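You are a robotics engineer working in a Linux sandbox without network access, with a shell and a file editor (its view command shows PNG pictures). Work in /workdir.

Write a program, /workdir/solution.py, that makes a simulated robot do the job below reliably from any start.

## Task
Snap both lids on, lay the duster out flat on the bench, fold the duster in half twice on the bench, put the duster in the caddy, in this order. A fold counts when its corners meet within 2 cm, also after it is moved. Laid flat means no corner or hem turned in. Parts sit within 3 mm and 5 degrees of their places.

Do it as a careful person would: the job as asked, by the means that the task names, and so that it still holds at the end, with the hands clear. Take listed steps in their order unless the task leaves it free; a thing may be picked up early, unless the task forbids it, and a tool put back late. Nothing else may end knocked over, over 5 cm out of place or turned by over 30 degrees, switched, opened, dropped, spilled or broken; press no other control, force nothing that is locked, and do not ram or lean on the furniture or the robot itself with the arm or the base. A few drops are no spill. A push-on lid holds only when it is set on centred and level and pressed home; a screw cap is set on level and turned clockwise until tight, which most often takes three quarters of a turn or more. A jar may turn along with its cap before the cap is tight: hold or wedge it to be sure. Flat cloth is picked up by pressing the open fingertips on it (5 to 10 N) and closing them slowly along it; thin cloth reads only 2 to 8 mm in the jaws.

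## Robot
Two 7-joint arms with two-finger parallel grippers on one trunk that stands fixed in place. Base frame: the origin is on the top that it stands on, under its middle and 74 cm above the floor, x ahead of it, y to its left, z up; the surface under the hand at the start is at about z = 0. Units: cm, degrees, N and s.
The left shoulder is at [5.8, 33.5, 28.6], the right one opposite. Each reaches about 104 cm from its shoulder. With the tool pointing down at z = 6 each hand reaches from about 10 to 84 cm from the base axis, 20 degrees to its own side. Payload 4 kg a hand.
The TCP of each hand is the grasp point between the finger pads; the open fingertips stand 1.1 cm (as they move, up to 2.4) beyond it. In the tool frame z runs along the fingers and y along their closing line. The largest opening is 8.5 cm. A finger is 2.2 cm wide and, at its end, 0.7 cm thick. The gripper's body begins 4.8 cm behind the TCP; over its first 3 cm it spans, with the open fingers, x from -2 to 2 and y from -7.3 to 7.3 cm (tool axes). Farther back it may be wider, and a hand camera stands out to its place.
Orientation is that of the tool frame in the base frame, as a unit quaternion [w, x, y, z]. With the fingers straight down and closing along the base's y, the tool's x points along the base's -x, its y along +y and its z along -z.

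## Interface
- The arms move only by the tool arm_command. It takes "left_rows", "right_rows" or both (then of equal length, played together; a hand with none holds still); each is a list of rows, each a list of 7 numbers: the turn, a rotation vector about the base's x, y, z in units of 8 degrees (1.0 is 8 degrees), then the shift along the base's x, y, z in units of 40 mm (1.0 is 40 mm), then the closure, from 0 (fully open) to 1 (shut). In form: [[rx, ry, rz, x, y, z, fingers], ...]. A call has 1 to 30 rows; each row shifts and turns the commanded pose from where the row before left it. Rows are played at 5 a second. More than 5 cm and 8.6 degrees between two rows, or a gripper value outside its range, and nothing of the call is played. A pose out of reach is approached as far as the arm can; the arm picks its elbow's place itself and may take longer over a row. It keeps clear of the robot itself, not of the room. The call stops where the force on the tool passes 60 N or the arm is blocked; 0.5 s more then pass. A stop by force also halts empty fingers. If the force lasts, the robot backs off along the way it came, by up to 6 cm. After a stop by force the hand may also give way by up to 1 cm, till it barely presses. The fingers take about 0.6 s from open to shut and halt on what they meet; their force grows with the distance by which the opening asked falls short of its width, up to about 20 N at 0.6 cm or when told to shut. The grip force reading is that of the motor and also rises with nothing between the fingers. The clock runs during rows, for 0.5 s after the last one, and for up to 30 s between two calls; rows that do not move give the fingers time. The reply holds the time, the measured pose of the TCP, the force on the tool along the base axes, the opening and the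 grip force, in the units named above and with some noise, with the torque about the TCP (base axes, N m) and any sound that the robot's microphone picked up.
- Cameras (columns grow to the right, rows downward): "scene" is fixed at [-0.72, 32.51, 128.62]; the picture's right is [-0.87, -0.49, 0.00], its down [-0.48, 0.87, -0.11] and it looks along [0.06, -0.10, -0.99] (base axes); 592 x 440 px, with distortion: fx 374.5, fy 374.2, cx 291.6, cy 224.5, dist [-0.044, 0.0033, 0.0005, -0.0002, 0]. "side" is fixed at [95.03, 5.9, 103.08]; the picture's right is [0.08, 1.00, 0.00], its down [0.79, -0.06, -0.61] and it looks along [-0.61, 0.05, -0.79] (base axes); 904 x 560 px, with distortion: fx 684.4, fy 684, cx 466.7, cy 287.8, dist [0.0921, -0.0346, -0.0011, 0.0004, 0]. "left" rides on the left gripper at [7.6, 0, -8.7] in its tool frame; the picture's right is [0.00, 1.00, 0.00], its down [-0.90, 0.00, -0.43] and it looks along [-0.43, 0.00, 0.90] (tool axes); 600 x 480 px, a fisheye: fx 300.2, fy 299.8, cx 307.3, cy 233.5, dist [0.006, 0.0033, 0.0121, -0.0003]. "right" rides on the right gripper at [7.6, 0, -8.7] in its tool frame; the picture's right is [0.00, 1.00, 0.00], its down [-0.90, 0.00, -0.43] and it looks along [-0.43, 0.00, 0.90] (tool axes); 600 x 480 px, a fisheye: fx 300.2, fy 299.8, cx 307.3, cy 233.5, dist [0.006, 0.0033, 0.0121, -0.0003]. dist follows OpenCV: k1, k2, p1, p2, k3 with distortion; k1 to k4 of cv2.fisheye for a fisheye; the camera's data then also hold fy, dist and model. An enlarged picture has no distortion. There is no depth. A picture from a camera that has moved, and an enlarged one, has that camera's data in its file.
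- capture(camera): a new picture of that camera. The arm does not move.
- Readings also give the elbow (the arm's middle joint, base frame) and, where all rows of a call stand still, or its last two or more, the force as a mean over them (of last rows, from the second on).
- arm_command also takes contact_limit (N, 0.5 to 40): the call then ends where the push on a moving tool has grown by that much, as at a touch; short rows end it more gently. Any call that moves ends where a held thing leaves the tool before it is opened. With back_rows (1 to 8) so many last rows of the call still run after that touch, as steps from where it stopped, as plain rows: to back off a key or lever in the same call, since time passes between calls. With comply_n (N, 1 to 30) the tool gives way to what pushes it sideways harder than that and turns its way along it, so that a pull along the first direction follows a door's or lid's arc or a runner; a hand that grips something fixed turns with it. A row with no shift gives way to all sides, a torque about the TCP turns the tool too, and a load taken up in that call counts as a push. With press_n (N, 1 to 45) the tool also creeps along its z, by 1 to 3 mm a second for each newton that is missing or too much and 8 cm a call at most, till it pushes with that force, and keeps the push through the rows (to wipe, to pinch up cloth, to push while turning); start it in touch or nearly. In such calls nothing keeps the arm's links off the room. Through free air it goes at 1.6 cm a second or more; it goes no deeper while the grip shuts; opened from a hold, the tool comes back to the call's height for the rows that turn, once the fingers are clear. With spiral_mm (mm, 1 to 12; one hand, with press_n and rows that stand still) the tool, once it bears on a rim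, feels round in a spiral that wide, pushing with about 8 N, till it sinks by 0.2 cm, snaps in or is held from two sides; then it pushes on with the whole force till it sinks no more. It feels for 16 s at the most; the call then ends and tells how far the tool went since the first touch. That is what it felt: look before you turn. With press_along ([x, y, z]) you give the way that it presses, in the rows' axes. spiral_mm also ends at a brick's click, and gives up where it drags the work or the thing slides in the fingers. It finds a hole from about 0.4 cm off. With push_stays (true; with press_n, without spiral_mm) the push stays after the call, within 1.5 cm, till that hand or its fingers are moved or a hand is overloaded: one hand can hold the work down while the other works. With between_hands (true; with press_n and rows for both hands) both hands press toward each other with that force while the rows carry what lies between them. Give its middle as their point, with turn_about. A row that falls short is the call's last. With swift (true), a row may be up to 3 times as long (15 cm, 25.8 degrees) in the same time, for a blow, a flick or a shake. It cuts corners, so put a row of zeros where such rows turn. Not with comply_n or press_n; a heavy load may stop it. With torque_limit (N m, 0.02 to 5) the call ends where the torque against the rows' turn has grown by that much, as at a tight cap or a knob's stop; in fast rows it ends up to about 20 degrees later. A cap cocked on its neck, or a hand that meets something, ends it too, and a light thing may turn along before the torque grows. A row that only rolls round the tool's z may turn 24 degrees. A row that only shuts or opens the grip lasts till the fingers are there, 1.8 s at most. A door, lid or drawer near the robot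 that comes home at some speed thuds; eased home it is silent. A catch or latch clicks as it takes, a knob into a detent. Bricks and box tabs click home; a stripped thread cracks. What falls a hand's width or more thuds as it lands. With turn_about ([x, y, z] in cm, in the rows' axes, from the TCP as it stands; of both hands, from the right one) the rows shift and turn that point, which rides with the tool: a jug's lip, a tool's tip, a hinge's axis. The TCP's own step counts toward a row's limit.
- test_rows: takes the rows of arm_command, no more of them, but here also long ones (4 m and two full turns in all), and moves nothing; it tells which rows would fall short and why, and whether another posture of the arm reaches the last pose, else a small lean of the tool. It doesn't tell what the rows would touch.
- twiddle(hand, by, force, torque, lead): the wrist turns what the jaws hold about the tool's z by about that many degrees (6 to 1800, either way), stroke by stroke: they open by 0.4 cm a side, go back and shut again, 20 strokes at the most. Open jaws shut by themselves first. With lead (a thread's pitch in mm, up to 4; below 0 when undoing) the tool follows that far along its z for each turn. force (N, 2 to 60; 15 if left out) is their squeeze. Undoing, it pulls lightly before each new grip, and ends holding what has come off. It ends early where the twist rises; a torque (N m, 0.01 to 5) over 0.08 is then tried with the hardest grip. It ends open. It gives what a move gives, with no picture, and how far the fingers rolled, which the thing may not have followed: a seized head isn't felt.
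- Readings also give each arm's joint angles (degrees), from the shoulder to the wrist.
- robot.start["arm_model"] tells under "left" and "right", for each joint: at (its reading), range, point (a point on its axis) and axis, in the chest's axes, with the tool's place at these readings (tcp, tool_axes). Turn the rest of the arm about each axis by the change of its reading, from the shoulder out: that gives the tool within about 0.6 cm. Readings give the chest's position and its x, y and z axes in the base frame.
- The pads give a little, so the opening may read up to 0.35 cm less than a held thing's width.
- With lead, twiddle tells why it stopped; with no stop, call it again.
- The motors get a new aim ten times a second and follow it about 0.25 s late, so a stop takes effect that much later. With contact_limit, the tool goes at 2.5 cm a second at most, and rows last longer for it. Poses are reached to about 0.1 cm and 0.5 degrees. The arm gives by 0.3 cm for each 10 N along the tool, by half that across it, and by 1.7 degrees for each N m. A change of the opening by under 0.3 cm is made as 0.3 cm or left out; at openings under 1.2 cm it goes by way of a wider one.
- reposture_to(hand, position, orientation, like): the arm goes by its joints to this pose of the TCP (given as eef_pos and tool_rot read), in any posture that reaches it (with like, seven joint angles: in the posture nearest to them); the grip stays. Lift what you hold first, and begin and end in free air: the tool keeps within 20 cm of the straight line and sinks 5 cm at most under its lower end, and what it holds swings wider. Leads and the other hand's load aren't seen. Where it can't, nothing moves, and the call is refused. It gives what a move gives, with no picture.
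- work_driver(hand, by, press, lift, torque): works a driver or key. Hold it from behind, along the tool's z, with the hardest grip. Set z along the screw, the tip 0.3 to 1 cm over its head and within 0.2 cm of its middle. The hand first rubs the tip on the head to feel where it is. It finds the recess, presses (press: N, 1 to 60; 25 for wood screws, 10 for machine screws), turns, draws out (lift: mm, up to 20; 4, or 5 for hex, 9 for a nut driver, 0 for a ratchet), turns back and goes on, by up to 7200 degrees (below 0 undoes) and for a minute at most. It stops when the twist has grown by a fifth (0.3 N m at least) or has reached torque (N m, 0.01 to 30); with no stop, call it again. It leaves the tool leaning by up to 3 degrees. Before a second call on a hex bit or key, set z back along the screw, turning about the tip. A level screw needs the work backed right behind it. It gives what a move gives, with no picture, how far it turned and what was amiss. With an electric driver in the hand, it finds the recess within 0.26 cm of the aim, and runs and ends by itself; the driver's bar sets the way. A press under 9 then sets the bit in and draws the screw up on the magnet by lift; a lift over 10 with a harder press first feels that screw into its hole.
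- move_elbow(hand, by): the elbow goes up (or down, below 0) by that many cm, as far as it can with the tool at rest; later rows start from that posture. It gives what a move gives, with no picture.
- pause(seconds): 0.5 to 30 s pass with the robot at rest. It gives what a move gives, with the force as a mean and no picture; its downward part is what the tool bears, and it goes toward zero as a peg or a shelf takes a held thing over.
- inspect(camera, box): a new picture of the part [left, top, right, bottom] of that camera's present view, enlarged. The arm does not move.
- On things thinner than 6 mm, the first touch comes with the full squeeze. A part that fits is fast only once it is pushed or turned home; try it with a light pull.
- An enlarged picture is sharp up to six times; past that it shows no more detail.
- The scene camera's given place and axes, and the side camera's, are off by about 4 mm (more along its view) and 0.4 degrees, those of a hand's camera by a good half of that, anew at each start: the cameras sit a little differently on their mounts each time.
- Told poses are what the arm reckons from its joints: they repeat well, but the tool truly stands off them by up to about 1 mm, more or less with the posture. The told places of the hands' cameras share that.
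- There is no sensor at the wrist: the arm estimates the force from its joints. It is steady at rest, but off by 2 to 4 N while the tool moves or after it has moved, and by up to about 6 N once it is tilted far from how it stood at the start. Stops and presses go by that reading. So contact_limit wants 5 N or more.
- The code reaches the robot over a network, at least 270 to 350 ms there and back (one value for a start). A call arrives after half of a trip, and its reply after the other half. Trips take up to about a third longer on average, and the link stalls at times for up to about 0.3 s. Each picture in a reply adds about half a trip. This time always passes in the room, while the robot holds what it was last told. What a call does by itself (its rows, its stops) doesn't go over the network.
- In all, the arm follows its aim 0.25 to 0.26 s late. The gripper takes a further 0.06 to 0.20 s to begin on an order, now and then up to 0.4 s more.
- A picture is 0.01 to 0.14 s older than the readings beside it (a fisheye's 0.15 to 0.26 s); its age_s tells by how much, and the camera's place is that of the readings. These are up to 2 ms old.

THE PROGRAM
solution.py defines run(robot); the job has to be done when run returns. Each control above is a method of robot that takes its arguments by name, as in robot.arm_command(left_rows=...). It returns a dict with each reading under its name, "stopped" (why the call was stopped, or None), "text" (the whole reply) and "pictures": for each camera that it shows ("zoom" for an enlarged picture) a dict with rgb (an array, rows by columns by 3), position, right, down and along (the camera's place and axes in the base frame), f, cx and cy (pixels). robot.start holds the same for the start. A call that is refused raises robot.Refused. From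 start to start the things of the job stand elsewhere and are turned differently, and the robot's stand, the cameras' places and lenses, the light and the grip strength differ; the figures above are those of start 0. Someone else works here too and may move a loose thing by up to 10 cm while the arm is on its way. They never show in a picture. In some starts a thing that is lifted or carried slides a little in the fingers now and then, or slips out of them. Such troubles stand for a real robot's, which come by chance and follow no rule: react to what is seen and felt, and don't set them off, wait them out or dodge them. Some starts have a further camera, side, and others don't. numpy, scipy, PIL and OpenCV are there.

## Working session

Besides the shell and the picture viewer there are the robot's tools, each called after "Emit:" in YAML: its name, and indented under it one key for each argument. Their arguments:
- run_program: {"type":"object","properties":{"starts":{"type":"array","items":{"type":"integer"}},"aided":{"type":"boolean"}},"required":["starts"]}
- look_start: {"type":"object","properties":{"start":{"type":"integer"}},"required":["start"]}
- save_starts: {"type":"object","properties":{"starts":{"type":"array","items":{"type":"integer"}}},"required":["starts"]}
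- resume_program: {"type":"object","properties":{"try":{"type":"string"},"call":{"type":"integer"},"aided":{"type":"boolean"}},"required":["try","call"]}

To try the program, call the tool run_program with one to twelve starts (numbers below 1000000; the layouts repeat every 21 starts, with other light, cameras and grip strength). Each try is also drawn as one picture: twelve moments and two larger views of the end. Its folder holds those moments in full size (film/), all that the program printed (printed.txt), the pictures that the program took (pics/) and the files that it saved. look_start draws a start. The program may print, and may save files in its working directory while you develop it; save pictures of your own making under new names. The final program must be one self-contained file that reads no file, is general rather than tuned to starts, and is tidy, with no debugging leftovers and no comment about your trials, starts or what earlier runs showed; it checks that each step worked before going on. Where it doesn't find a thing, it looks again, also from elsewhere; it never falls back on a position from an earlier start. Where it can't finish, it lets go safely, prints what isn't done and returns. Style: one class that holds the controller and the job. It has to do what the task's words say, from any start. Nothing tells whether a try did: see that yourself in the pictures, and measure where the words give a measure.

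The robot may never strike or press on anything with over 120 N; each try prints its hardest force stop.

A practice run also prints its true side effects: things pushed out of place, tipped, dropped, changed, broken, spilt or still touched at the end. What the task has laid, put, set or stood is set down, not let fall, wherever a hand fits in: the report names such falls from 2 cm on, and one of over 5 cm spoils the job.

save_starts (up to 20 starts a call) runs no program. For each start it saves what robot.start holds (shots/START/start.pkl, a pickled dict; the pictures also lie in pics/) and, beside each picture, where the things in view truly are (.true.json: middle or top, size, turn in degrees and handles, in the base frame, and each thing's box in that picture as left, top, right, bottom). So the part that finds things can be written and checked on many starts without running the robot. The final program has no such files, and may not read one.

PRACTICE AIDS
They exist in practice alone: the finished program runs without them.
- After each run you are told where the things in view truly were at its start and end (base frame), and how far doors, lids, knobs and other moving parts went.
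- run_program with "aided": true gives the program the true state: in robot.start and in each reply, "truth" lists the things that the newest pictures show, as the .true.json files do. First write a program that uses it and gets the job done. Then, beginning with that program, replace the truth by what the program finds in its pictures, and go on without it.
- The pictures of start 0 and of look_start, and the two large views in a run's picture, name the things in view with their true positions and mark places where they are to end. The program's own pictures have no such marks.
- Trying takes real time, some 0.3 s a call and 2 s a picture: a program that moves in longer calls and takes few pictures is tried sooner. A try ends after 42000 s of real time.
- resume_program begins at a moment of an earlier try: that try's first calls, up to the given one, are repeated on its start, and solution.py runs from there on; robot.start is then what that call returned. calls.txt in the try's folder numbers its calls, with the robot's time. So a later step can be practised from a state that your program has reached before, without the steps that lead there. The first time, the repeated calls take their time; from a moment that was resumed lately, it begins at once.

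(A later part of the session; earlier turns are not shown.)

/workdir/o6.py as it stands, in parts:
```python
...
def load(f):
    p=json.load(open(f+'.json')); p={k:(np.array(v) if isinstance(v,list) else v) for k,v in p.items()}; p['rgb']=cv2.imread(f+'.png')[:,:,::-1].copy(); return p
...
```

```bash
cd /workdir; cat src/cloth.py src/lids.py
```

```text
    # ------------------------------------------------------------------ handling cloth

    def park(self, hand, other=None):
        """An aim that keeps a hand out of the way; the right one goes far out when the other works on its side."""
        offset = [34.0, 12.0] if hand == 'left' else [32.0, 12.0] if other is None or other[1] > 4 else [56.0, 0.0]
        xy = self.shoulder[hand][:2] + offset
        return self.pose(hand, xy, 26.0, self.yaw_for(hand, xy, self.aim[hand][3]), None if self.holds(hand) else FULL_OPENING)

    def raised(self, height=15.0):
        """A leg that takes both hands straight up to at least this height."""
        return {hand: self.pose(hand, aim[:2], max(height, aim[2]), lean=aim[4:6]) for hand, aim in self.aim.items()}

    def above(self, aims, height=13.0):
        return {hand: self.pose(hand, aims[hand][:2], height, aims[hand][3], aims[hand][6], aims[hand][4:6])
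                for hand in HANDS if hand in aims}

    def approach(self, aims):
        """Legs that bring hands down to these aims from above, with an idle hand out of the way."""
        idle = {hand: self.park(hand, aims[HANDS[hand == 'left']]) for hand in HANDS if hand not in aims}
        return [self.raised(), {**idle, **self.above(aims, 20.0)}, self.above(aims, 9.0), {**aims, 'step': 3.0}]

    def see_cloth(self, near, height=0.2):
        """The duster's outline, seen from above by the left hand."""
        for attempt in range(5):
            self.seen = self.look(near, 35 + 2 * attempt)
            if caddy_gone(self.seen, self.caddy):
                self.note('NOTE Caddy gone')  #DEV
                self.see_caddy()
            mask, whole = cloth_mask(self.seen, height)
            if mask is None:
                near = np.array([38.0, (40.0, -18.0, 10.0, 25.0, 10.0)[attempt]])
                continue
            outline = outline_of(mask)
            if whole or attempt == 4:
                return outline
            near = (outline.min(0) + outline.max(0)) / 2
        raise RuntimeError('the duster was not found')

    def free_y(self, width):
        """The middle, across the bench, of a free lane of this width beside the caddy."""
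        return max(width / 4, caddy_corners(self.caddy)[:, 1].max() + width / 2 + 3.0)

    def ground(self, spot):
        """The height of what lies under a spot, or None where fingers have no room."""
        along, across = np.abs(in_caddy(self.caddy, spot))
        if along > CADDY_SIZE[0] / 2 + 4.5 or across > CADDY_SIZE[1] / 2 + 4.5:
            return 0.0 if spot[0] < self.front_edge - 2.0 else None
        along, across = np.abs(in_caddy(self.caddy, spot) - TRAY_MIDDLE)
        return TRAY_FLOOR if along < TRAY_SIZE[0] / 2 - 4 and across < TRAY_SIZE[1] / 2 - 4 else None

    def press(self, hands, force):
        """Lower the fingertips the last bit, till each hand bears on what is under it with about this force."""
        rest = {hand: self.force(hand)[2] for hand in hands}
        for _ in range(6):
            legs = {}
            for hand in hands:
                miss = force - (self.force(hand)[2] - rest[hand])
                if abs(miss) > 2.0:
                    legs[hand] = self.shifted(hand, z=-(0.4 if miss > force - 1.5 else np.clip(miss / 24, -0.5, 0.35)))
            if not legs:
                break
            self.move(legs)

    def slide(self, spots, pivot, goal, turn, yaw, height=0.7):
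        """Slide the duster with open fingertips pressed on it at spots: it turns about a pivot, which goes to a goal."""
        yaws = {hand: self.yaw_for(hand, spot, yaw, 180, -180 - turn / 2) for hand, spot in spots.items()}
        legs = []
        for done in np.linspace(0, 1, 6 + int(abs(turn) / 10)):
            turned = turn * min(1.0, 1.3 * done)
            spin, middle = np.array([heading(turned), heading(turned + 90)]), pivot + (goal - pivot) * done ** 2
            places = {hand: (middle + (spot - pivot) @ spin, yaws[hand] + turned) for hand, spot in spots.items()}
            legs.append(self.tip_poses(places, height, FULL_OPENING, stiffness=30.0))
        if None in legs or not self.move(*self.approach(legs[0])):
            self.note('NOTE no slide', [leg is None for leg in legs])  #DEV
            return False
        self.press(list(spots), 5.0)
        sunk = {hand: self.aim[hand] - legs[0][hand] for hand in spots}
        slid = [{hand: leg[hand] + sunk[hand] for hand in spots} for leg in legs[1:]]
        return self.move(*slid, {'rows': 1}, {hand: slid[-1][hand] + [0, 0, 2.5, 0, 0, 0, 0] for hand in spots}, step=1.0)

    def sweeps(self, hands, openings, front):
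        """Legs that set the fingers to these openings along the bench; only the one toward front moves."""
        legs = []
        for opening in openings:
            legs.append({})
            for hand in hands:
                was = self.aim[hand][6]
                rise = (tip_depth(opening) - tip_depth(was)) * up_of(self.aim[hand][4:6])
                legs[-1][hand] = self.shifted(hand, *(rise + [*(front * (opening - was) / 2), 0.0]), opening)
        return legs

    def pinch(self, plan):
        """Press the open fingertips on the cloth, gather it slowly, shut and lift a little."""
        hands = list(plan['yaws'])
        if not self.move(*self.approach(plan['low'])):
            return False
        self.press(hands, 7.5)
        self.move(*self.sweeps(hands, [*np.linspace(PINCH, GATHERED, 6)[1:], 0.9, 0.5, 0.0], plan['front']), {'rows': 2})
        self.move({**{hand: self.shifted(hand, z=2.0) for hand in hands}, 'step': 1.0})
        self.du('pinched'); self.note('PINCH', {h: (int(np.linalg.norm(self.aim[h][4:6])), self.opening(h), self.reading[h + '_grip_force']) for h in hands})  #DEV
        return True

    def release(self, hands, front):
        """Open fingers that rest on the cloth, which smooths their pinch out, and rise."""
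        legs = self.sweeps(hands, np.arange(GATHERED, PINCH + 0.8, 0.6), front)
        self.move(*legs, {**{hand: legs[-1][hand] + [0, 0, 3, 0, 0, 0, 0] for hand in hands}, 'step': 1.5})

    def track(self, plan, stages, span):
        """Legs that take a plan's hands, a span apart, through stages; or None if one is out of reach.

        A stage gives the point between the fingertips, the share of the turn done, the height,
        the pitch and the length of a row.
        """
        legs = []
        for middle, done, height, pitch, step in stages:
            line = heading(plan['line'] + plan['turn'] * done)
            places = {hand: (middle + SIGN[hand] * span / 2 * line, yaw + plan['swing'] * done) for hand, yaw in plan['yaws'].items()}
            aims = self.tip_poses(places, height, 0.0, None, pitch, 0.2 if height > 3 else 1.5)
            if aims is None:
                return None
            legs.append({**aims, 'step': step})
        return legs

    def laying(self, plan, span, end, way, hang, brush, floor, pitch=0.0, pace=2.5):
        """Legs that draw hanging cloth down along a way, to end with the fingertips about end.

        Its lower edge first brushes over the ground, which turns that edge to the back. After that
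        the hands still go farther ahead than down, so the cloth stays taut and takes no pleat.
        """
        stages = ((1.0 + hang + brush, 1.2 + hang, 0.0, 3.0), (1.0 + hang, hang - 1.8, 0.3, pace),
                  (2.3 + hang / 2, hang / 2 - 0.3, 0.8, pace), (3.5, 1.2, 1.0, pace), (0.0, 0.0, 1.0, pace / 2))
        return self.track(plan, [(end - back * way, 1.0, floor + height, pitch * share * way, step)
                                 for back, height, share, step in stages], span)

    def routed(self, plan, start, lay, clearance=0.0):
        """A plan with the legs that lift cloth from start and lay it down (lay: the arguments of laying); or None."""
        legs = self.laying(plan, plan['span'], **lay)
        over = lay['end'] - (1.0 + lay['hang'] + lay['brush']) * lay['way']
        top = lay['floor'] + 2.2 + lay['hang'] + clearance
        stages = ((0.0, 0.45), (0.0, 0.85), (0.2, 1.0), (0.45, 1.0), (0.72, 1.0), (1.0, 1.0))
        lift = legs and self.track(plan, [(start + (over - start) * done, done, top * risen, np.zeros(2), 3.0)
                                          for done, risen in stages], plan['span'])
        if not lift:
            return None
        cost = plan['cost'] + 0.5 * max(leg['cost'] for leg in lift + legs) + legs[-1]['cost']
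        return {**plan, 'lay': lay, 'lift': lift, 'legs': legs, 'cost': cost}

    def best_of(self, plans):
        """The cheapest of these plans that the robot finds in reach, or None."""
        for plan in sorted(filter(None, plans), key=lambda plan: plan['cost'])[:4]:
            if self.can_move(*self.approach(plan['low']), *plan['lift'], *plan['legs']):
                self.note('PLAN cost', round(plan['cost']), 'line', round(plan['line']), 'turn', round(plan['turn']), 'swing', round(plan['swing']), 'span', round(plan['span'], 1), 'way', round(bearing(plan['lay']['way'])))  #DEV
                self.dump(self.seen, 'plan', [plan['low'][h][:2] for h in plan['yaws']], outline=self.outline)  #DEV
                return plan
        return None

    def carry(self, hands, legs):
        """Move with cloth in these hands. If one loses it or is stopped, lay it down and give False."""
        if None not in legs and self.move(*legs, holding=hands):
            return True
        holding = [hand for hand in hands if self.holds(hand)]
        self.note('SLIP', holding, [leg is None for leg in legs])  #DEV
        middle = np.array([38.0, self.free_y(SIDE)])
        if len(holding) == 2:
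            shift = middle - middle_of(aim[:2] for aim in self.aim.values())
            over = {hand: self.shifted(hand, *shift) for hand in HANDS}
            self.move(self.raised(22.0), self.above(over, 30.0), self.above(over, 4.0))
        elif holding:
            hand, other = holding[0], HANDS[holding[0] == 'left']
            start, end = middle - [0.0, 12.0 * SIGN[hand]], middle + [0.0, 14.0 * SIGN[hand]]
            self.move(self.raised(20.0), {other: self.park(other, start)}, {hand: self.pose(hand, self.aim[hand][:2], 38.0)},
                      {hand: self.pose(hand, start, 38.0)}, {hand: self.pose(hand, end, 3.6)})
        self.move({hand: self.shifted(hand, opening=FULL_OPENING) for hand in hands}, {'rows': 5})
        return False

    def pull_taut(self, plan):
        """Draw the hands apart till the cloth between them is taut; gives the span to hold it at."""
        line = heading(plan['line'] + plan['turn'])
        before = (self.position('left') - self.position('right'))[:2] @ line
        room = max(4.0, 38.0 - plan['span'])
        self.move({hand: self.shifted(hand, *(SIGN[hand] * room / 2 * line)) for hand in HANDS},
                  step=0.45, holding=HANDS, contact_limit=5)
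        span = plan['span'] + (self.position('left') - self.position('right'))[:2] @ line - before
        self.note('SPAN', round(plan['span'], 1), round(span, 1), self.force('left'), self.force('right'))  #DEV
        return span - 0.8

    # ------------------------------------------------------------------ looking round

    def look(self, near, height):
        """A picture that the left hand takes from high above a place."""
        for hand in HANDS:
            self.straighten(hand)
        spot = np.array([np.clip(near[0], 30, 44) + 0.5, np.clip(near[1], -18, 45)])
        above = self.pose('left', spot, height, self.yaw_for('left', spot, 180), FULL_OPENING)
        self.move(self.raised(), {'right': self.park('right', spot), 'left': above}, {'rows': 2})
        return self.picture('left')

    def see_caddy(self):
        """Find the caddy anew; gives the picture that shows it."""
        near = np.array([42.0, -12.0]) if self.caddy is None else self.caddy[:2] + [4.0, 8.0]
        for attempt in range(5):
            picture = self.look(near, 35 + 2 * attempt)
            middle, caddy = find_caddy(picture)
            self.note('CADDY', None if caddy is None else (caddy - self.true_caddy()).round(1), 'true', self.true_caddy().round(1))  #DEV
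            if caddy is not None:
                self.caddy = caddy
                return picture
            if self.caddy is not None and not caddy_gone(picture, self.caddy):
                return picture
            near = np.array([38.0, (30.0, -18.0, 10.0, 45.0, 10.0)[attempt]]) if middle is None else middle
        raise RuntimeError('the caddy was not found')

    def survey(self):
        """Find the caddy, the wall and the bench's front edge. The edge is first seen, then felt with shut fingers."""
        picture = self.see_caddy()
        for attempt in range(4):
            bounds = bench_bounds(picture)
            if bounds:
                self.wall = min(bounds[1] + 1.4, caddy_corners(self.caddy)[:, 1].min())
                spot = np.array([bounds[0] + 3.0, self.free_y(SIDE) + 4 * attempt])
                aim = self.pose('left', spot, tip_depth(0.0) - 1.5, self.yaw_for('left', spot, 180), 0.0)
                self.move(*self.approach({'left': aim}))
                self.move({'left': self.shifted('left', x=-4.0)}, step=0.2, contact_limit=6)
                edge, touched = self.position('left')[0] - 1.1, self.reading['stopped']
                self.note('EDGE seen', np.round(bounds, 2), 'felt', round(edge, 2), self.force('left'), 'wall', round(self.wall - self.true_wall(), 1))  #DEV
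                self.move({'left': self.shifted('left', x=1.5)}, {'left': self.shifted('left', x=1.5, z=12.0)})
                if touched and abs(edge - bounds[0]) < 2.3:
                    self.front_edge = edge
                    return
            picture = self.look([44.0, 10.0 * attempt], 38.0)
        raise RuntimeError('the edge of the bench was not found')

    # ------------------------------------------------------------------ the lids

    def lid_aim(self, foot, tilt, yaw, aside):
        """The right hand's aim, turned nearest to yaw, that holds a lid with its foot at a place; or None.

        The hand must also reach a little higher up, and there so far aside as to bare that place to its camera.
        """
        yaws = self.azimuth('right', foot) - 180 + np.arange(-150, 151, 10)
        aims = np.vstack([tip_aims(foot[:2], foot[2] + 0.35, turn, 2 * LID_RADIUS, [tilt], [0.0]) for turn in yaws])
        higher = aims + np.column_stack([*(aside * heading(yaws)), np.full(len(yaws), 3.0), np.zeros((len(yaws), 4))])
        aims = aims[self.in_reach('right', aims, 1.0) & self.in_reach('right', higher, 0.6)]
        return aims[np.argmin(np.abs(aims[:, 3] - yaw))] if len(aims) else None

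    def seat_of(self, tin):
        return np.array([*from_caddy(self.caddy, TINS[tin]), LID_SEAT])

    def take_lid(self, foot, tin, askew):
        """Grip the lid at foot in a way that also serves at its tin. True if it is in the fingers."""
        for tilt in sorted(range(-32, 33, 4), key=abs):
            aim = self.lid_aim(foot, tilt, self.azimuth('right', foot) - 180 + askew, 0.0)
            seat = None if aim is None else self.lid_aim(self.seat_of(tin), tilt, aim[3], LID_ASIDE)
            if seat is not None and self.can_move(*self.approach({'right': aim}), {'right': seat}):
                break
        else:
            raise RuntimeError('a lid is out of reach')
        aim[6] = 2 * LID_RADIUS + 1.8
        self.move(*self.approach({'right': aim + [0, 0, 3.5, 0, 0, 0, 0]}), {'rows': 2})
        picture = self.picture('right')
        seen = fit_round(picture, foot, True, 1.2)
        self.lid_note('over', picture, tilt=tilt, off=None if seen is None else seen - foot)  #DEV
        if seen is None or distance(seen, foot) > 2.0:
            return False
        aim[:2] += seen[:2] - foot[:2]
        if not self.move({'right': aim + [0, 0, 2.5, 0, 0, 0, 0]}, {'right': aim}, step=0.5, contact_limit=10):
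            return False
        self.move({'right': self.shifted('right', opening=2 * LID_RADIUS - 1.0), 'rows': 4}, {'rows': 3})
        if abs(self.opening('right') - 2 * LID_RADIUS) < 0.3:
            return True
        self.leave_lid()
        return False

    def leave_lid(self):
        self.move({'right': self.shifted('right', opening=2 * LID_RADIUS + 1.4), 'rows': 3}, {'rows': 3})
        self.move({'right': self.shifted('right', z=3.5), 'step': 1.5})

    def line_up(self, tin):
        """Carry the lid in the fingers to just above a tin. Gives the aim at which it will be seated, or None."""
        tilt = tilt_of(self.aim['right'])
        for _ in range(3):
            seat = self.seat_of(tin)
            aim = self.lid_aim(seat, tilt, self.aim['right'][3], LID_ASIDE)
            if aim is None:
                return None
            aside = np.array([*(LID_ASIDE * heading(aim[3])), LIDS_TOP + 0.7 - LID_SEAT])
            beside = aim + [*aside, 0, 0, 0, 0]
            beside[6] = self.aim['right'][6]
            clear = self.shifted('right', z=max(0.0, beside[2] - self.aim['right'][2]))
            over = {**self.above({'right': beside}, clear[2]), 'left': self.park('left')}
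            if not self.move({'right': clear}, over, {'right': beside}, {'rows': 3}, step=2.0, holding=['right']):
                return None
            picture = self.picture('right')
            lid = fit_round(picture, seat + aside, True, 0.9)
            rim = fit_round(picture, [*rim_near(picture, seat[:2])[0], RIM_TOP], False)
            self.lid_note('beside', picture, lid=None if lid is None else lid - seat - aside, rim=None if rim is None else rim - seat - [0, 0, 0.6])  #DEV
            if lid is not None and rim is not None:
                aim = self.aim['right'].copy()
                aim[:3] = self.position('right') + rim - lid + [0, 0, LID_SEAT - RIM_TOP]
                aim[:2] += self.var['miss'] * heading(40 + 120 * tin)  #DEV
                return aim
            self.see_caddy()
        return None

    def seat_lid(self, aim):
        """Lower the lid in the fingers to an aim; if it comes to bear on the rim, feel round for the seat."""
        self.move({'right': aim + [0, 0, 1.8, 0, 0, 0, 0]}, {'right': aim + [0, 0, 1.1, 0, 0, 0, 0]}, {'rows': 2}, step=1.5)
        astray = aim[:2] - self.position('right')[:2]
        self.move({'right': self.shifted('right', *astray)}, {'right': self.shifted('right', *astray, -1.1)}, step=0.12, contact_limit=6)
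        self.lid_note('down', None, astray=astray, short=self.position('right')[2] - aim[2])  #DEV
        if self.position('right')[2] > aim[2] + 0.3:
            self.move({'right': self.aim['right'], 'rows': 5}, press_n=11, spiral_mm=5, press_along=[0, 0, -1])
            self.resync('right')
            self.lid_note('spiral', None, short=self.position('right') - aim[:3])  #DEV

    def press_home(self, force):
        """With the open fingers just above a lid that they have set on, shut them and press on its middle."""
        aim = self.aim['right']
        tilt = tilt_of(aim)
        middle = aim[:2] - up_of(aim[4:6])[:2] * (tip_depth(2 * LID_RADIUS) - 0.5) - np.clip(tilt / 4, -0.9, 0.9) * heading(aim[3])
        above = tip_aims(middle, LIDS_TOP + 1.4, aim[3], 0.0, [tilt], [0.0])[0]
        self.move({'right': above, 'rows': 4}, {'rows': 2})
        self.move({'right': self.shifted('right', z=-1.8)}, step=0.15, contact_limit=6)
        proud = self.position('right')[2] - above[2] + 1.4
        self.lid_note('touch', None, proud=proud)  #DEV
        for push in (25, 45) if proud < 0.5 or force else ():
            if not self.snapped:
                self.move({'right': self.aim['right'], 'rows': 8}, press_n=push, press_along=[0, 0, -1])
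                self.resync('right')
                self.lid_note('pressed', None, push=push, snap=self.snapped)  #DEV
        self.move({'right': self.shifted('right', z=4.0), 'step': 1.5})

    def fit_lid(self, foot, tin, attempt):
        """Put the lid at foot on a tin and press it home. True if it snapped."""
        self.snapped = False
        if not self.take_lid(foot, tin, 50 * ((attempt + 1) % 3 - 1)):
            return False
        if not self.move({'right': self.shifted('right', z=1.0)}, step=0.2, contact_limit=9) and self.holds('right'):
            self.move({'right': self.shifted('right', z=-0.2)})
            self.leave_lid()
            return foot[2] == LID_SEAT
        aim = self.line_up(tin) if self.holds('right') else None
        if aim is None:
            self.set_lid_down()
            return False
        self.seat_lid(aim)
        self.leave_lid()
        self.press_home(attempt > 1)
        return self.snapped

    def set_lid_down(self):
        """Set a lid that is still in the fingers down on the bench, beside the caddy."""
        if self.holds('right'):
            foot = np.array([self.front_edge - 10.0, self.free_y(0.0) + 4.0, 0.0])
            aim = self.lid_aim(foot, tilt_of(self.aim['right']), self.aim['right'][3], 0.0)
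            aim = self.pose('right', foot, 2.6) if aim is None else np.array([*aim[:6], self.aim['right'][6]])
            self.move(*self.approach({'right': aim + [0, 0, 6.0, 0, 0, 0, 0]}))
            self.move({'right': aim - [0, 0, 0.4, 0, 0, 0, 0]}, step=0.3, contact_limit=6)
        self.leave_lid()

    def close_tins(self):
        """Snap a lid on each tin."""
        fast, attempts = [False, False], [0, 0]
        while True:
            picture = self.see_caddy()
            lids = [lid for lid in find_lids(picture, self.caddy) if lid[0] > 12.0 and lid[1] > self.wall]
            covers = [[distance(lid[:2], self.seat_of(tin)[:2]) < 1.5 for lid in lids] for tin in (0, 1)]
            self.lid_note('found', picture, lids=np.array(lids), fast=fast)  #DEV
            open_tins = [tin for tin in (0, 1) if not (fast[tin] and any(covers[tin]))]
            if not open_tins:
                return
            tin = min(open_tins, key=attempts.__getitem__)
            if attempts[tin] == 6:
                raise RuntimeError('a lid is not on its tin')
            free = [lid for lid, taken in zip(lids, covers[1 - tin]) if not taken]
            if free:
                fast[tin] = self.fit_lid(min(free, key=lambda lid: distance(lid, self.seat_of(tin))), tin, attempts[tin])
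            attempts[tin] += 1
```

```bash
cd /workdir; sed -n 1,172p src/edge.py
```

```text
    # ------------------------------------------------------------------ working at the bench's edge

    def bring_out(self, end, axis, length, width):
        """Slide the duster till one end of it, which faces along an axis, juts over the bench's edge."""
        middle = end - length / 2 * axis
        goal = np.array([self.front_edge + overhang_of(length) - length / 2, self.free_y(width)])
        if width > 0.7 * SIDE:
            row = end - (4.5 if goal[0] > middle[0] - 0.5 else length - 4.5) * axis
            spots = {hand: row + SIGN[hand] * (width / 2 - 4.5) * left_of(axis) for hand in HANDS}
        elif length > 0.7 * SIDE:
            spots = {hand: middle + SIGN[hand] * (length / 2 - 3.3) * axis for hand in HANDS}
        else:
            spots = {'left': middle}
        spots = {hand: np.minimum(spot, [self.front_edge - 1.2, np.inf]) for hand, spot in spots.items()}
        return self.slide(spots, middle, goal, -bearing(axis), bearing(axis), 1.2 - length * width / SIDE ** 2 / 2)

    def scoop_legs(self, ys, layers, yaws=(-90.0, 90.0)):
        """Legs that bring one finger of each hand {hand: y} up under cloth that juts over the edge, and shut on it; or None."""
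        sine, cosine = np.sin(np.radians(SCOOP_PITCH)), np.cos(np.radians(SCOOP_PITCH))
        yaws = {hand: self.yaw_for(hand, [self.front_edge, ys[hand]], yaw) for hand, yaw in zip(HANDS, yaws)}
        top = 0.7 + LAYER * layers
        stages = [(4.5, 3.5, FULL_OPENING), (4.5, -2.6, FULL_OPENING), (1.3, -2.6, FULL_OPENING), (1.45, -1.4, 6.5),
                  (1.15, -0.2, 4.5), (0.75, top - 0.45, 3.0), (0.4, top, 1.8), (0.35, top, 0.9), (0.3, top, 0.0)]
        legs = []
        for out, height, opening in stages:
            x = self.front_edge + out - opening / 2 * cosine + 0.5 * sine
            aims = self.tip_poses({hand: (np.array([x, ys[hand]]), yaws[hand]) for hand in HANDS}, height - 0.75 * sine, opening,
                                  {hand: tilt_of(legs[-1][hand]) for hand in HANDS} if legs else None, (SCOOP_PITCH, 0.0))
            if aims is None:
                return None
            legs.append({**aims, 'step': 1.5, 'rows': 3})
        return legs

    def scoop(self, legs, thickest=FULL_OPENING):
        """Take cloth by its faces, along scoop_legs. True if each hand holds it, and no lump of it; else they have let go."""
        if legs is None:
            return False
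        if self.filming:  #DEV
            for k, leg in enumerate(legs[:-1]):  #DEV
                self.move(leg)  #DEV
                if k in (2, 4, 6): self.du(f'stage{k}'); [self.peek(f'sc{k}{h[0]}', self.position(h) + [1.5, 0, -1], 5.0, h) for h in HANDS]  #DEV
            legs, full = legs[-1:], legs  #DEV
        shut = self.move(*legs, {'rows': 4})
        if self.filming: legs = full; [self.peek(f'sc9{h[0]}', self.position(h) + [0, 0, -1], 5.0, h) for h in HANDS]  #DEV
        self.du('shut'); self.note('PINCH scoop', 0, [self.opening(h) for h in HANDS], [round(tilt_of(self.aim[h])) for h in HANDS])  #DEV
        if shut and all(0.1 < self.opening(hand) < thickest for hand in HANDS):
            return True
        self.move(*legs[::-1])
        return False

    def corner_seen(self, hand, guess, far, height):
        """Where the near or far corner on a hand's side lies, as that hand's camera shows it from close by."""
        view = self.picture(hand)
        mask, _ = cloth_mask(view, height)
        corner = guess if mask is None else corner_of(mask, guess, np.array([1 if far else -1, SIGN[hand]]))
        self.dump(view, 'corner', [corner], low=guess - 10, high=guess + 10, outline=None if mask is None else outline_of(mask))  #DEV
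        return corner

    def take_end(self, fars, layers, thickest=FULL_OPENING):
        """Take the end that juts over the edge by its corners, which lie about at fars. Gives the ys of the grips, or None."""
        legs = self.scoop_legs({hand: fars[hand][1] - SIGN[hand] * INSET for hand in HANDS}, layers)
        if legs is None or not self.move(*self.approach(legs[0]), {'rows': 1}):
            self.note('NOTE no scoop', legs is None)  #DEV
            return None
        fars = {hand: self.corner_seen(hand, fars[hand], True, 0.0) for hand in HANDS}
        self.note('NOTE far', [fars[h].round(1).tolist() for h in HANDS])  #DEV
        ys = {hand: fars[hand][1] - SIGN[hand] * INSET for hand in HANDS}
        return ys if self.scoop(self.scoop_legs(ys, layers), thickest) else None

    def held_at(self, spots, height, pitch, step):
        """A leg that brings the shut fingertips to spots at a height, with the wrists pitched toward +x; or None."""
        aims = self.tip_poses({hand: (spots[hand], self.aim[hand][3]) for hand in HANDS}, height, 0.0, None, (pitch, 0.0), 1.0)
        return aims and {**aims, 'step': step}

    def letting_go(self, places, way, top, wide):
        """Legs that let go of cloth held by its faces, so that its end lies down along a way at the height top; or None.

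        The trailing finger irons that end forward and pats it flat, while the leading one draws out from under it.
        """
        stages = ((-0.3, 1.6, 0.5, 10.0), (0.6, 1.8, 0.4, 0.0), (1.7, 2.0, 0.35, -6.0), (1.7, wide, 0.35, -6.0),
                  (1.7, wide, -self.var['pat'], -6.0), (1.7, wide, 7.0, -6.0))
        legs = []
        for ironed, opening, clearance, pitch in stages:
            moved = {hand: (xy + (ironed + opening / 2) * way, yaw) for hand, (xy, yaw) in places.items()}
            legs.append(self.tip_poses(moved, top + clearance, opening, None, pitch * way, 1.0))
        if None in legs:
            return None
        return [*({**leg, 'step': 0.6, 'rows': 3} for leg in legs[:-1]), {'rows': 8}, {**legs[-1], 'step': 1.0}]

    def let_go(self, spots, layers):
        """Lay cloth that is held by its faces down at spots, with its end toward the robot, and let go."""
        legs = self.letting_go({hand: (spots[hand], self.aim[hand][3]) for hand in HANDS}, heading(180), LAYER * layers, 4.5)
        if not self.carry(HANDS, [legs and self.held_at(spots, 0.3 + LAYER * layers, -20.0, 0.6), {'rows': 2}]):
            return False
        self.du('held'); self.film('held')  #DEV
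        self.move(*legs[:-1]); self.note('NOTE pat', [round(self.force(h)[2]) for h in HANDS], [self.aim[h][4:6].round().tolist() for h in HANDS]); legs = legs[-1:]  #DEV
        done = self.move(*legs)
        self.du('off')  #DEV
        return done

    def draw_in(self, span, hang):
        """Hang the duster out beyond the bench's edge and draw it in over that edge, which lays it smooth.

        Gives the spots, just ahead of the hands, at which all of it will lie on the bench; or None.
        """
        def spots(out):
            return {hand: np.array([self.front_edge + out, self.free_y(SIDE) + SIGN[hand] * span / 2]) for hand in HANDS}

        stages = ((2.5, hang + 2.0, 0.0, 2.5), (2.5, 0.45 * hang, 0.0, 2.5), (-0.45 * hang, 2.5, -10.0, 2.0), (2.0 - hang, 1.5, -15.0, 2.0))
        legs = [self.held_at(spots(out), *stage) for out, *stage in stages]
        return spots(-1.2 - hang) if self.carry(HANDS, [legs[0], {'rows': 12}, *legs[1:]]) else None

    # ------------------------------------------------------------------ spreading

    def pinch_plan(self, spots, ridge, front, final, lay):
        """A plan to pinch a ridge up at spots {hand: xy}, carry the cloth and lay it down; or None.

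        In the air the line from the right hand to the left turns to the bearing final, and the ridge into that line.
        """
        points = list(spots.values())
        span = distance(points[0], points[-1])
        line = bearing(spots['left'] - spots['right']) if span else ridge
        turn, twist = wrap(final - line, 360 if span else 180), wrap(ridge - line, 180)
        yaws = {}
        for hand, spot in spots.items():
            goal = lay['end'] + SIGN[hand] * span / 2 * heading(final)
            shift = (self.azimuth(hand, goal) - self.azimuth(hand, spot) - turn + twist) / 2
            yaws[hand] = self.yaw_for(hand, spot, line + twist + 90 * (1 + SIGN[hand]), 360 if 0 < span < 21 else 180, shift - 180)
        grounds = [self.ground(spot) for spot in points]
        arms = [np.linspace(self.shoulder[hand][:2], spot, 30) for hand, spot in spots.items()]
        gap = np.linalg.norm(arms[0][:, None] - arms[-1][None], axis=2).min()
        if None in grounds or gap < 0.3 * span:
            return None
        low = self.tip_poses({hand: (spots[hand], yaws[hand]) for hand in spots}, max(grounds) + 0.8, PINCH)
        if low is None:
            return None
        plan = {'low': low, 'yaws': yaws, 'line': line, 'turn': turn, 'swing': turn - twist, 'span': max(0.0, span - 0.3),
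                'front': front, 'cost': low['cost'] + 0.5 * abs(twist) + 30 * (1 - gap / span if span else 0)}
        return self.routed(plan, middle_of(points) - front * PINCH / 2, lay)

    def drag_plan(self, outline, tip, caution):
        """A plan to hang the duster from one tip and draw it out along the bench, so that a corner trails."""
        end = np.array([38.0, min(self.free_y(SIDE) + 26, 50.0)])
        lay = {'end': end, 'way': heading(90), 'hang': 36.0, 'brush': 5.0, 'floor': 0.3}
        plans = []
        for ridge in bearing(tip['inward']) + np.array([0, 45, 90, 135]):
            spots = {'left': pinch_spot(outline, tip['point'], ridge, PINCH, caution)}
            plans += [self.pinch_plan(spots, ridge, np.zeros(2), ridge + turn, lay) for turn in (0, 45)]
        return self.best_of(plans)

    def hang_plan(self, outline, ends, caution):
        """A plan to hang the duster from two points, between which its outline runs anticlockwise."""
        end = np.array([self.front_edge - 6.0, self.free_y(SIDE)])
        lay = {'end': end, 'way': heading(0), 'hang': SIDE - 4.5, 'brush': 5.0, 'floor': 0.25}
        line, plans = bearing(ends[1] - ends[0]), []
        for twist in (0, 45, -45, 90):
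            spots = [pinch_spot(outline, point, line + twist, PINCH, caution) for point in ends]
            ridge = bearing(spots[1] - spots[0])
            front = heading(ridge - 90) * (twist == 0)
            if distance(*spots) > 12 + abs(twist) / 30:
                plans += [self.pinch_plan(dict(zip(HANDS, both)), ridge + twist, front, 90.0, lay) for both in (spots, spots[::-1])]
        return self.best_of(plans)

    def lay_out(self, plan):
        """With the duster pinched by a plan: lift it, pull it taut and lay it down. Gives how it was laid, or None."""
        hands, lay, legs = list(plan['yaws']), plan['lay'], plan['legs']
        if not self.carry(hands, plan['lift']):
            return None
        if len(hands) == 2:
            span = self.pull_taut(plan)
            if SIDE - 6.0 < span < SIDE - 0.5 and all(map(self.holds, HANDS)):
```

```bash
cd /workdir; ls runs/067_start13; grep -n "LID\|CADDY\|EDGE" runs/067_start13/log.txt | cut -c1-260 | head -50; cat o5.py | head -60
```

```text
calls.txt
film
film.png
l01_found.pkl
l02_over.pkl
l03_found.pkl
l04_over.pkl
l05_beside.pkl
l06_found.pkl
l07_found.pkl
l08_found.pkl
l09_found.pkl
l10_found.pkl
l11_found.pkl
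log.txt
pics
printed.txt
solution.py
10:CADDY [  0.2   0.1 -89.8] true [ 30.9 -29.9 165. ]
14:EDGE seen [ 56.22 -56.23] felt 56.49 [2.8 0.4 0.7] wall 0.5
18:CADDY [  0.1   0.  -90.1] true [ 30.9 -29.9 165. ]
19:LID found {'lids': [[38.08, -44.11, 0.6]], 'fast': [0.0, 0.0]} true [([38.2, -43.3], 2.2, 0), ([17.8, -37.7], 2.2, 0)]
21:LID over {'tilt': 24.0, 'off': [0.34, 0.55, 1.57]} true [([38.2, -43.3], 2.2, 0), ([17.8, -37.7], 2.2, 0)]
31:CADDY [ 0.1  0.1 -0.1] true [ 30.9 -29.9 165. ]
32:LID found {'lids': [[38.33, -43.04, 2.2]], 'fast': [0.0, 0.0]} true [([38.2, -43.3], 2.2, 0), ([17.8, -37.7], 2.2, 0)]
34:LID over {'tilt': 12.0, 'off': [0.26, -0.37, -0.08]} true [([38.2, -43.3], 2.2, 0), ([17.8, -37.7], 2.2, 0)]
39:LID beside {'lid': [0.34, 0.02, -0.1], 'rim': [-0.35, -0.26, -0.01]} true [([29.7, -36.6], 6.1, 0), ([17.8, -37.7], 2.2, 0)]
42:LID down {'astray': [-0.14, 0.04], 'short': -0.05} true [([24.5, -39.6], 4.0, 0), ([17.8, -37.7], 2.2, 0)]
47:LID touch {'proud': 0.16} true [([24.5, -39.6], 4.0, 0), ([17.8, -37.7], 2.2, 0)]
49:LID pressed {'push': 25.0, 'snap': 1.0} true [([24.5, -39.6], 3.9, 0), ([17.8, -37.7], 2.2, 0)]
59:CADDY [ 0.1  0.1 -0.2] true [ 30.9 -30.  165. ]
60:LID found {'lids': [[24.87, -39.36, 4.0]], 'fast': [0.0, 1.0]} true [([24.5, -39.6], 3.9, 0), ([17.8, -37.7], 2.2, 0)]
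62:CADDY [ 0.1  0.1 -0.1] true [ 30.9 -30.  165. ]
63:LID found {'lids': [[24.89, -39.34, 4.0]], 'fast': [0.0, 1.0]} true [([24.5, -39.6], 3.9, 0), ([17.8, -37.7], 2.2, 0)]
65:CADDY [0.  0.2 0.1] true [ 30.9 -30.  165. ]
66:LID found {'lids': [[24.88, -39.34, 4.0]], 'fast': [0.0, 1.0]} true [([24.5, -39.6], 3.9, 0), ([17.8, -37.7], 2.2, 0)]
68:CADDY [ 0.1  0.1 -0.1] true [ 30.9 -30.  165. ]
69:LID found {'lids': [[24.89, -39.34, 4.0]], 'fast': [0.0, 1.0]} true [([24.5, -39.6], 3.9, 0), ([17.8, -37.7], 2.2, 0)]
71:CADDY [0.  0.1 0. ] true [ 30.9 -30.  165. ]
72:LID found {'lids': [[24.89, -39.33, 4.0]], 'fast': [0.0, 1.0]} true [([24.5, -39.6], 3.9, 0), ([17.8, -37.7], 2.2, 0)]
74:CADDY [ 0.   0.1 -0. ] true [ 30.9 -30.  165. ]
75:LID found {'lids': [[24.9, -39.33, 4.0]], 'fast': [0.0, 1.0]} true [([24.5, -39.6], 3.9, 0), ([17.8, -37.7], 2.2, 0)]
import pickle,glob,json,cv2,time,numpy as np,solution as S
def truth(n):
    t=json.load(open(f'shots/{n}/pics/000_scene.true.json')); t=t if isinstance(t,list) else t['things']
    for c in ('right','left','side'):
        try:
            u=json.load(open(f'shots/{n}/pics/000_{c}.true.json')); t=t+(u if isinstance(u,list) else u['things'])
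        except FileNotFoundError: pass
    c=[x for x in t if x['name']=='caddy' and 'top' in x][0]; b=[x for x in t if x['name']=='bench']
    return np.array([*(c['top'][:2]+3.6*S.heading(c['yaw']+270)),S.wrap(c['yaw']+180)]), b[0]['top'][1]-81 if b else np.nan
for d in sorted(glob.glob('runs/060_start*')):
    n=int(d.split('start')[1]); C,W=truth(n)
    f=sorted(glob.glob(d+'/v01_*.pkl'))[0]; pic=pickle.load(open(f,'rb'))['pic']
    t=time.time(); m,c=S.find_caddy(pic); e,w=S.bench_bounds(pic)
    L=S.find_lids(pic,C); TL=S.from_caddy(C,[[-10.6,11],[10.6,11]])
    gone=[S.caddy_gone(pickle.load(open(g,'rb'))['pic'],C) for g in sorted(glob.glob(d+'/v*plan.pkl'))]
    print(n,'cam',pic['position'][:2].round(),'caddy',None if c is None else np.r_[c[:2]-C[:2],S.wrap(c[2]-C[2])].round(1),'edge',e and round(e,2),'wall',w and round(w-W,1),
      'lids',[((l[:2]-TL[np.argmin(np.linalg.norm(TL-l[:2],axis=1))]).round(1).tolist(),l[2]) for l in L],'gone',sum(gone),S.caddy_gone(pic,C+[0,3.5,0]))
```

```bash
cd /workdir; grep -H CADDY runs/067_start*/log.txt | awk '{print}' | sed 's/runs.067_//; s/.log.txt//' | cut -c1-60 | awk 'NR<=200' | paste - - | column -t -s$'\t' | head -40
cat > /tmp/a.py <<'E'
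import pickle,cv2,numpy as np,sys
sys.path.insert(0,'/workdir')
import solution as S
ims=[]
for f in ['runs/067_start13/l01_found.pkl','runs/067_start13/l06_found.pkl','runs/067_start8/l01_found.pkl','runs/067_start18/l01_found.pkl']:
    d=pickle.load(open(f,'rb')); print(d['pic']['position'])
    ims.append(d['pic']['rgb'][:,:,::-1])
cv2.imwrite('v/m.png',np.vstack([np.hstack(ims[:2]),np.hstack(ims[2:])]))
E
python3 /tmp/a.py
```

```text
[ 45.52 -15.61  41.55]
[ 43.01 -17.97  43.68]
[ 48.69 -12.99  40.06]
[ 46.09 -12.83  39.5 ]bash: column: command not found
```

View /workdir/v/m.png

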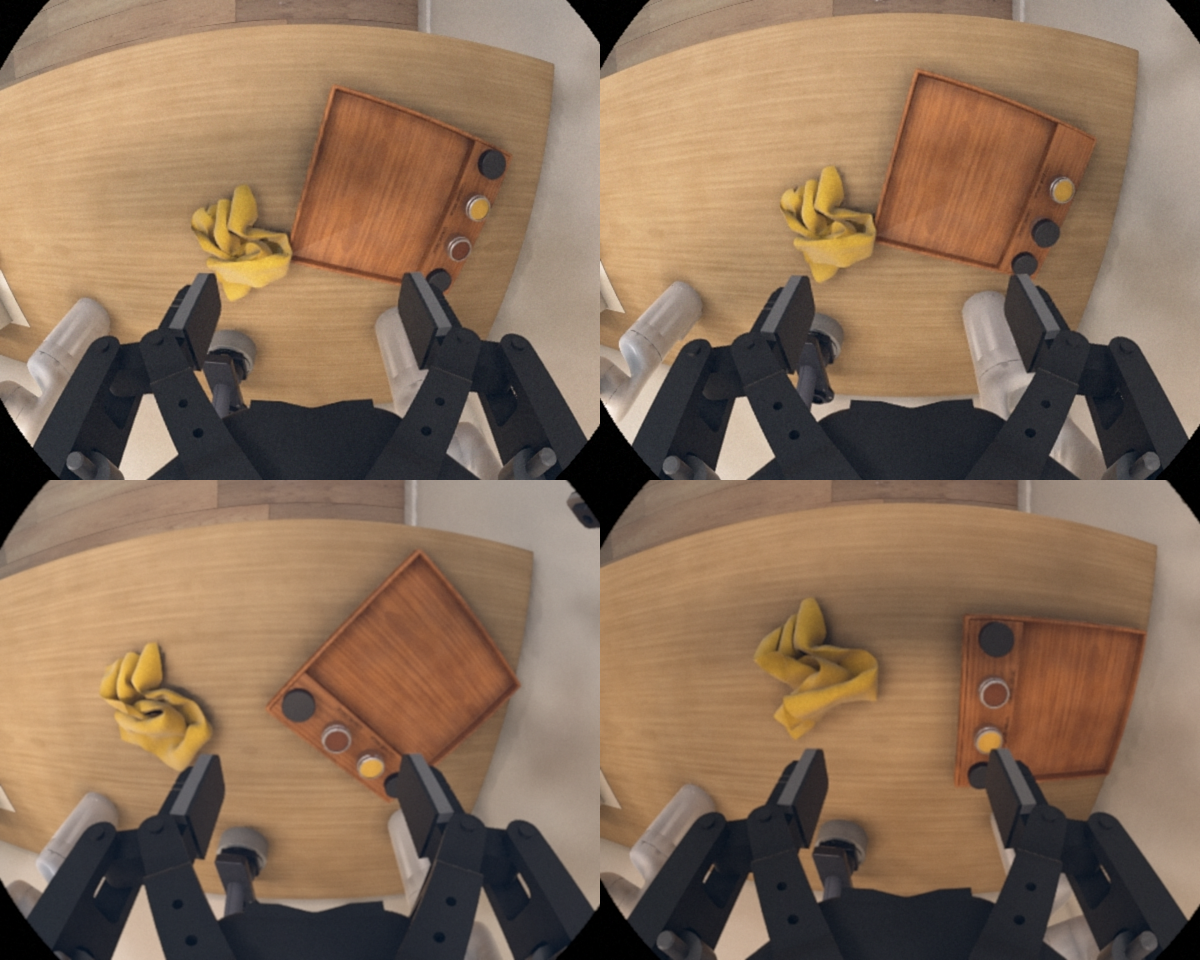

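```bash
cd /workdir; grep -H "LID beside\|LID down\|LID spiral" runs/067_start*/log.txt | sed 's/runs.067_//; s/.log.txt//' | cut -c1-150; grep -h CADDY runs/067_start*/log.txt | awk '{print $0}' | grep -E "(8|9)[0-9]\.[0-9]?\]|17[0-9]\.[0-9]?\] true" | grep -E "\[.* -?(8[0-9]|9[0-9]|17[0-9])\.[0-9]? *\] true"
```

```text
start0:LID beside {'lid': [-0.07, 0.04, -0.2], 'rim': None} true [([29.6, -29.0], 6.1, 0), ([39.1, -10.8], 2.2, 0)]
start0:LID beside {'lid': [0.19, 0.07, -0.1], 'rim': [-0.3, -0.35, 0.01]} true [([29.0, -12.2], 6.2, 0), ([39.1, -10.8], 2.2, 0)]
start0:LID down {'astray': [-0.13, -0.07], 'short': 0.19} true [([26.6, -17.4], 4.4, 0), ([39.1, -10.8], 2.2, 0)]
start0:LID beside {'lid': [0.07, 0.58, -0.05], 'rim': [-0.11, -0.17, -0.2]} true [([26.5, -17.4], 3.9, 0), ([28.7, -16.8], 5.6, 0)]
start0:LID down {'astray': [-0.0, -0.19], 'short': 0.59} true [([26.3, -17.9], 3.9, 0), ([32.7, -14.5], 4.0, 0)]
start0:LID spiral {'short': [-0.09, -0.42, 0.59]} true [([26.1, -18.4], 3.9, 0), ([32.4, -15.1], 4.0, 0)]
start1:LID beside {'lid': [0.09, 0.19, -0.61], 'rim': [0.27, 0.48, -0.47]} true [([28.3, -36.0], 2.2, 0), ([32.8, -32.0], 6.0, 1)]
start1:LID down {'astray': [0.1, -0.07], 'short': 0.01} true [([28.3, -36.0], 2.2, 0), ([28.4, -29.0], 4.1, 1)]
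start1:LID beside {'lid': [-0.17, -0.12, -1.18], 'rim': [-0.26, 0.11, -0.47]} true [([23.6, -21.4], 5.4, 0), ([28.5, -28.7], 3.9, 0)]
start1:LID down {'astray': [0.11, 0.02], 'short': 0.02} true [([28.7, -21.6], 4.0, 0), ([28.5, -28.8], 3.9, 0)]
start11:LID beside {'lid': [-0.01, -0.05, -0.03], 'rim': [0.1, 0.0, -0.04]} true [([39.8, -36.8], 2.2, 0), ([20.4, -34.2], 6.1, 0)]
start11:LID down {'astray': [0.01, -0.03], 'short': 0.09} true [([39.8, -36.8], 2.2, 0), ([25.7, -34.7], 4.1, 0)]
start11:LID beside {'lid': [-0.14, 0.02, -0.48], 'rim': [0.1, 0.08, 0.05]} true [([29.0, -32.0], 5.7, 0), ([25.7, -34.7], 3.9, 0)]
start11:LID down {'astray': [0.08, -0.01], 'short': -0.04} true [([32.9, -35.7], 4.0, 0), ([25.7, -34.7], 3.9, 0)]
start13:LID beside {'lid': [0.34, 0.02, -0.1], 'rim': [-0.35, -0.26, -0.01]} true [([29.7, -36.6], 6.1, 0), ([17.8, -37.7], 2.2, 0)]
start13:LID down {'astray': [-0.14, 0.04], 'short': -0.05} true [([24.5, -39.6], 4.0, 0), ([17.8, -37.7], 2.2, 0)]
start14:LID beside {'lid': [0.01, 0.02, -0.01], 'rim': [0.35, -0.84, 0.12]} true [([36.1, -41.7], 6.0, 0), ([29.0, -49.6], 2.2, 0)]
start14:LID down {'astray': [-0.02, -0.08], 'short': -0.01} true [([41.7, -43.0], 4.1, 0), ([29.0, -49.6], 2.2, 0)]
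start14:LID beside {'lid': [-0.02, -0.04, -0.65], 'rim': [0.51, -0.85, 0.08]} true [([41.7, -43.0], 3.9, 0), ([29.8, -47.1], 5.4, 0)]
start14:LID down {'astray': [0.08, -0.05], 'short': -0.01} true [([41.7, -43.0], 3.9, 0), ([35.4, -46.4], 4.0, 0)]
start15:LID beside {'lid': [0.08, -0.08, 0.22], 'rim': [-0.0, -0.05, 0.31]} true [([25.4, -35.1], 6.1, 0), ([23.2, -22.6], 2.2, 0)]
start15:LID down {'astray': [0.03, 0.2], 'short': -0.05} true [([20.3, -36.5], 4.1, 0), ([23.2, -22.6], 2.2, 0)]
start15:LID beside {'lid': [-0.08, 0.05, 0.14], 'rim': [0.1, -0.03, 0.23]} true [([20.3, -36.5], 3.9, 0), ([24.7, -25.3], 6.1, 0)]
start15:LID down {'astray': [0.06, -0.1], 'short': -0.02} true [([20.3, -36.6], 3.9, 0), ([21.7, -29.5], 4.0, 0)]
start16:LID beside {'lid': [0.15, 0.08, -0.32], 'rim': [0.62, -0.07, 0.39]} true [([25.4, -16.6], 6.1, 0), ([16.7, -9.7], 2.2, 0)]
start16:LID down {'astray': [0.05, 0.16], 'short': -0.13} true [([24.3, -21.8], 4.7, 0), ([16.7, -9.7], 2.2, 0)]
start16:LID beside {'lid': [0.09, 0.01, -0.69], 'rim': [0.64, 0.0, -0.35]} true [([24.4, -21.6], 3.9, 0), ([20.7, -10.4], 5.8, 0)]
start16:LID down {'astray': [0.11, 0.09], 'short': 0.03} true [([24.4, -21.6], 3.9, 0), ([20.5, -15.6], 4.0, 0)]
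start18:LID beside {'lid': [-0.03, -0.07, -0.42], 'rim': [-0.44, -0.2, -0.33]} true [([17.8, -24.4], 2.2, 0), ([27.2, -23.9], 6.1, 0)]
start18:LID down {'astray': [-0.12, 0.05], 'short': 0.01} true [([17.8, -24.4], 2.2, 0), ([32.0, -24.1], 4.0, 0)]
start18:LID beside {'lid': [0.12, 0.09, -0.17], 'rim': [-0.25, -0.22, 0.13]} true [([20.4, -25.2], 6.1, 0), ([32.0, -24.1], 3.9, 0)]
start18:LID down {'astray': [-0.0, 0.0], 'short': 0.25} true [([25.1, -24.2], 4.5, 1), ([32.0, -24.1], 3.9, 0)]
start2:LID beside {'lid': [-0.1, 0.17, -0.15], 'rim': [-0.6, -0.41, -0.01]} true [([35.8, -15.6], 6.1, 0), ([40.3, -26.9], 2.2, 0)]
start2:LID down {'astray': [-0.09, 0.02], 'short': 0.47} true [([39.5, -12.5], 4.6, 0), ([40.3, -26.9], 2.2, 0)]
start2:LID spiral {'short': [-0.12, -0.7, -0.18]} true [([39.4, -13.1], 4.0, 1), ([40.5, -27.3], 2.2, 0)]
start2:LID beside {'lid': [-0.06, 0.23, -0.73], 'rim': [-0.53, -0.5, -0.07]} true [([39.6, -13.3], 3.9, 0), ([35.5, -20.8], 5.5, 0)]
start2:LID down {'astray': [-0.14, 0.06], 'short': 0.25} true [([39.4, -13.3], 3.9, 0), ([39.9, -20.4], 4.3, 0)]
start3:LID beside {'lid': [0.18, -0.4, -0.48], 'rim': [0.19, -0.37, -0.3]} true [([24.0, -35.0], 6.0, 0), ([17.2, -22.3], 2.2, 0)]
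start3:LID down {'astray': [0.04, 0.22], 'short': -0.01} true [([18.9, -36.4], 4.0, 0), ([17.2, -22.3], 2.2, 0)]
start3:LID beside {'lid': [0.28, -0.19, -0.33], 'rim': [0.32, -0.32, -0.38]} true [([18.9, -36.4], 3.9, 0), ([20.8, -24.7], 6.1, 0)]
start3:LID down {'astray': [-0.01, 0.18], 'short': 0.07} true [([18.9, -36.4], 3.9, 0), ([18.0, -29.2], 4.0, 0)]
start8:LID beside {'lid': [-0.05, -0.11, 0.14], 'rim': [0.14, 0.36, 0.23]} true [([17.8, -27.5], 2.2, 0), ([25.9, -22.4], 6.1, 0)]
start8:LID down {'astray': [0.0, 0.09], 'short': -0.02} true [([17.8, -27.5], 2.2, 0), ([27.3, -16.8], 4.0, 0)]
start8:LID beside {'lid': [-0.1, 0.04, -0.45], 'rim': [0.59, 0.61, 0.45]} true [([18.2, -26.2], 5.5, 0), ([27.3, -16.9], 3.9, 0)]
start8:LID down {'astray': [-0.06, -0.11], 'short': -0.26} true [([22.6, -22.1], 4.0, 0), ([27.3, -16.8], 3.9, 0)]
start9:LID beside {'lid': [-0.19, 0.09, -0.32], 'rim': [0.09, -0.15, -0.22]} true [([25.6, -16.5], 6.1, 0), ([42.7, -8.7], 2.2, 0)]
start9:LID down {'astray': [0.05, -0.06], 'short': -0.01} true [([29.2, -12.5], 3.9, 4), ([42.7, -8.6], 2.2, 0)]
start9:LID beside {'lid': [-0.07, -0.08, -0.85], 'rim': [0.14, -0.24, -0.3]} true [([29.1, -12.5], 3.9, 0), ([31.7, -13.6], 5.6, 0)]
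start9:LID down {'astray': [-0.15, -0.06], 'short': 0.02} true [([29.0, -12.5], 3.9, 0), ([35.9, -10.4], 4.0, 0)]
CADDY [ 0.2  0.5 89.3] true [ 34.8 -25.5  28. ]
CADDY [ 0.2  0.3 89.4] true [ 34.8 -25.5  28. ]
CADDY [ -0.1  -0.2 -89.5] true [ 30.8 -24.3 171. ]
CADDY [  0.2   0.1 -89.8] true [ 30.9 -29.9 165. ]
CADDY [  0.1   0.  -90.1] true [ 30.9 -29.9 165. ]
CADDY [ 0.2  0.5 90.5] true [ 28.6 -35.2   1. ]
CADDY [ 0.1  0.2 90.2] true [ 28.6 -35.2   1. ]
CADDY [-0.1 -0.2 90.1] true [ 33.1 -26.9  48. ]
CADDY [-0.2 -0.2 90.2] true [ 33.1 -26.9  48. ]
```

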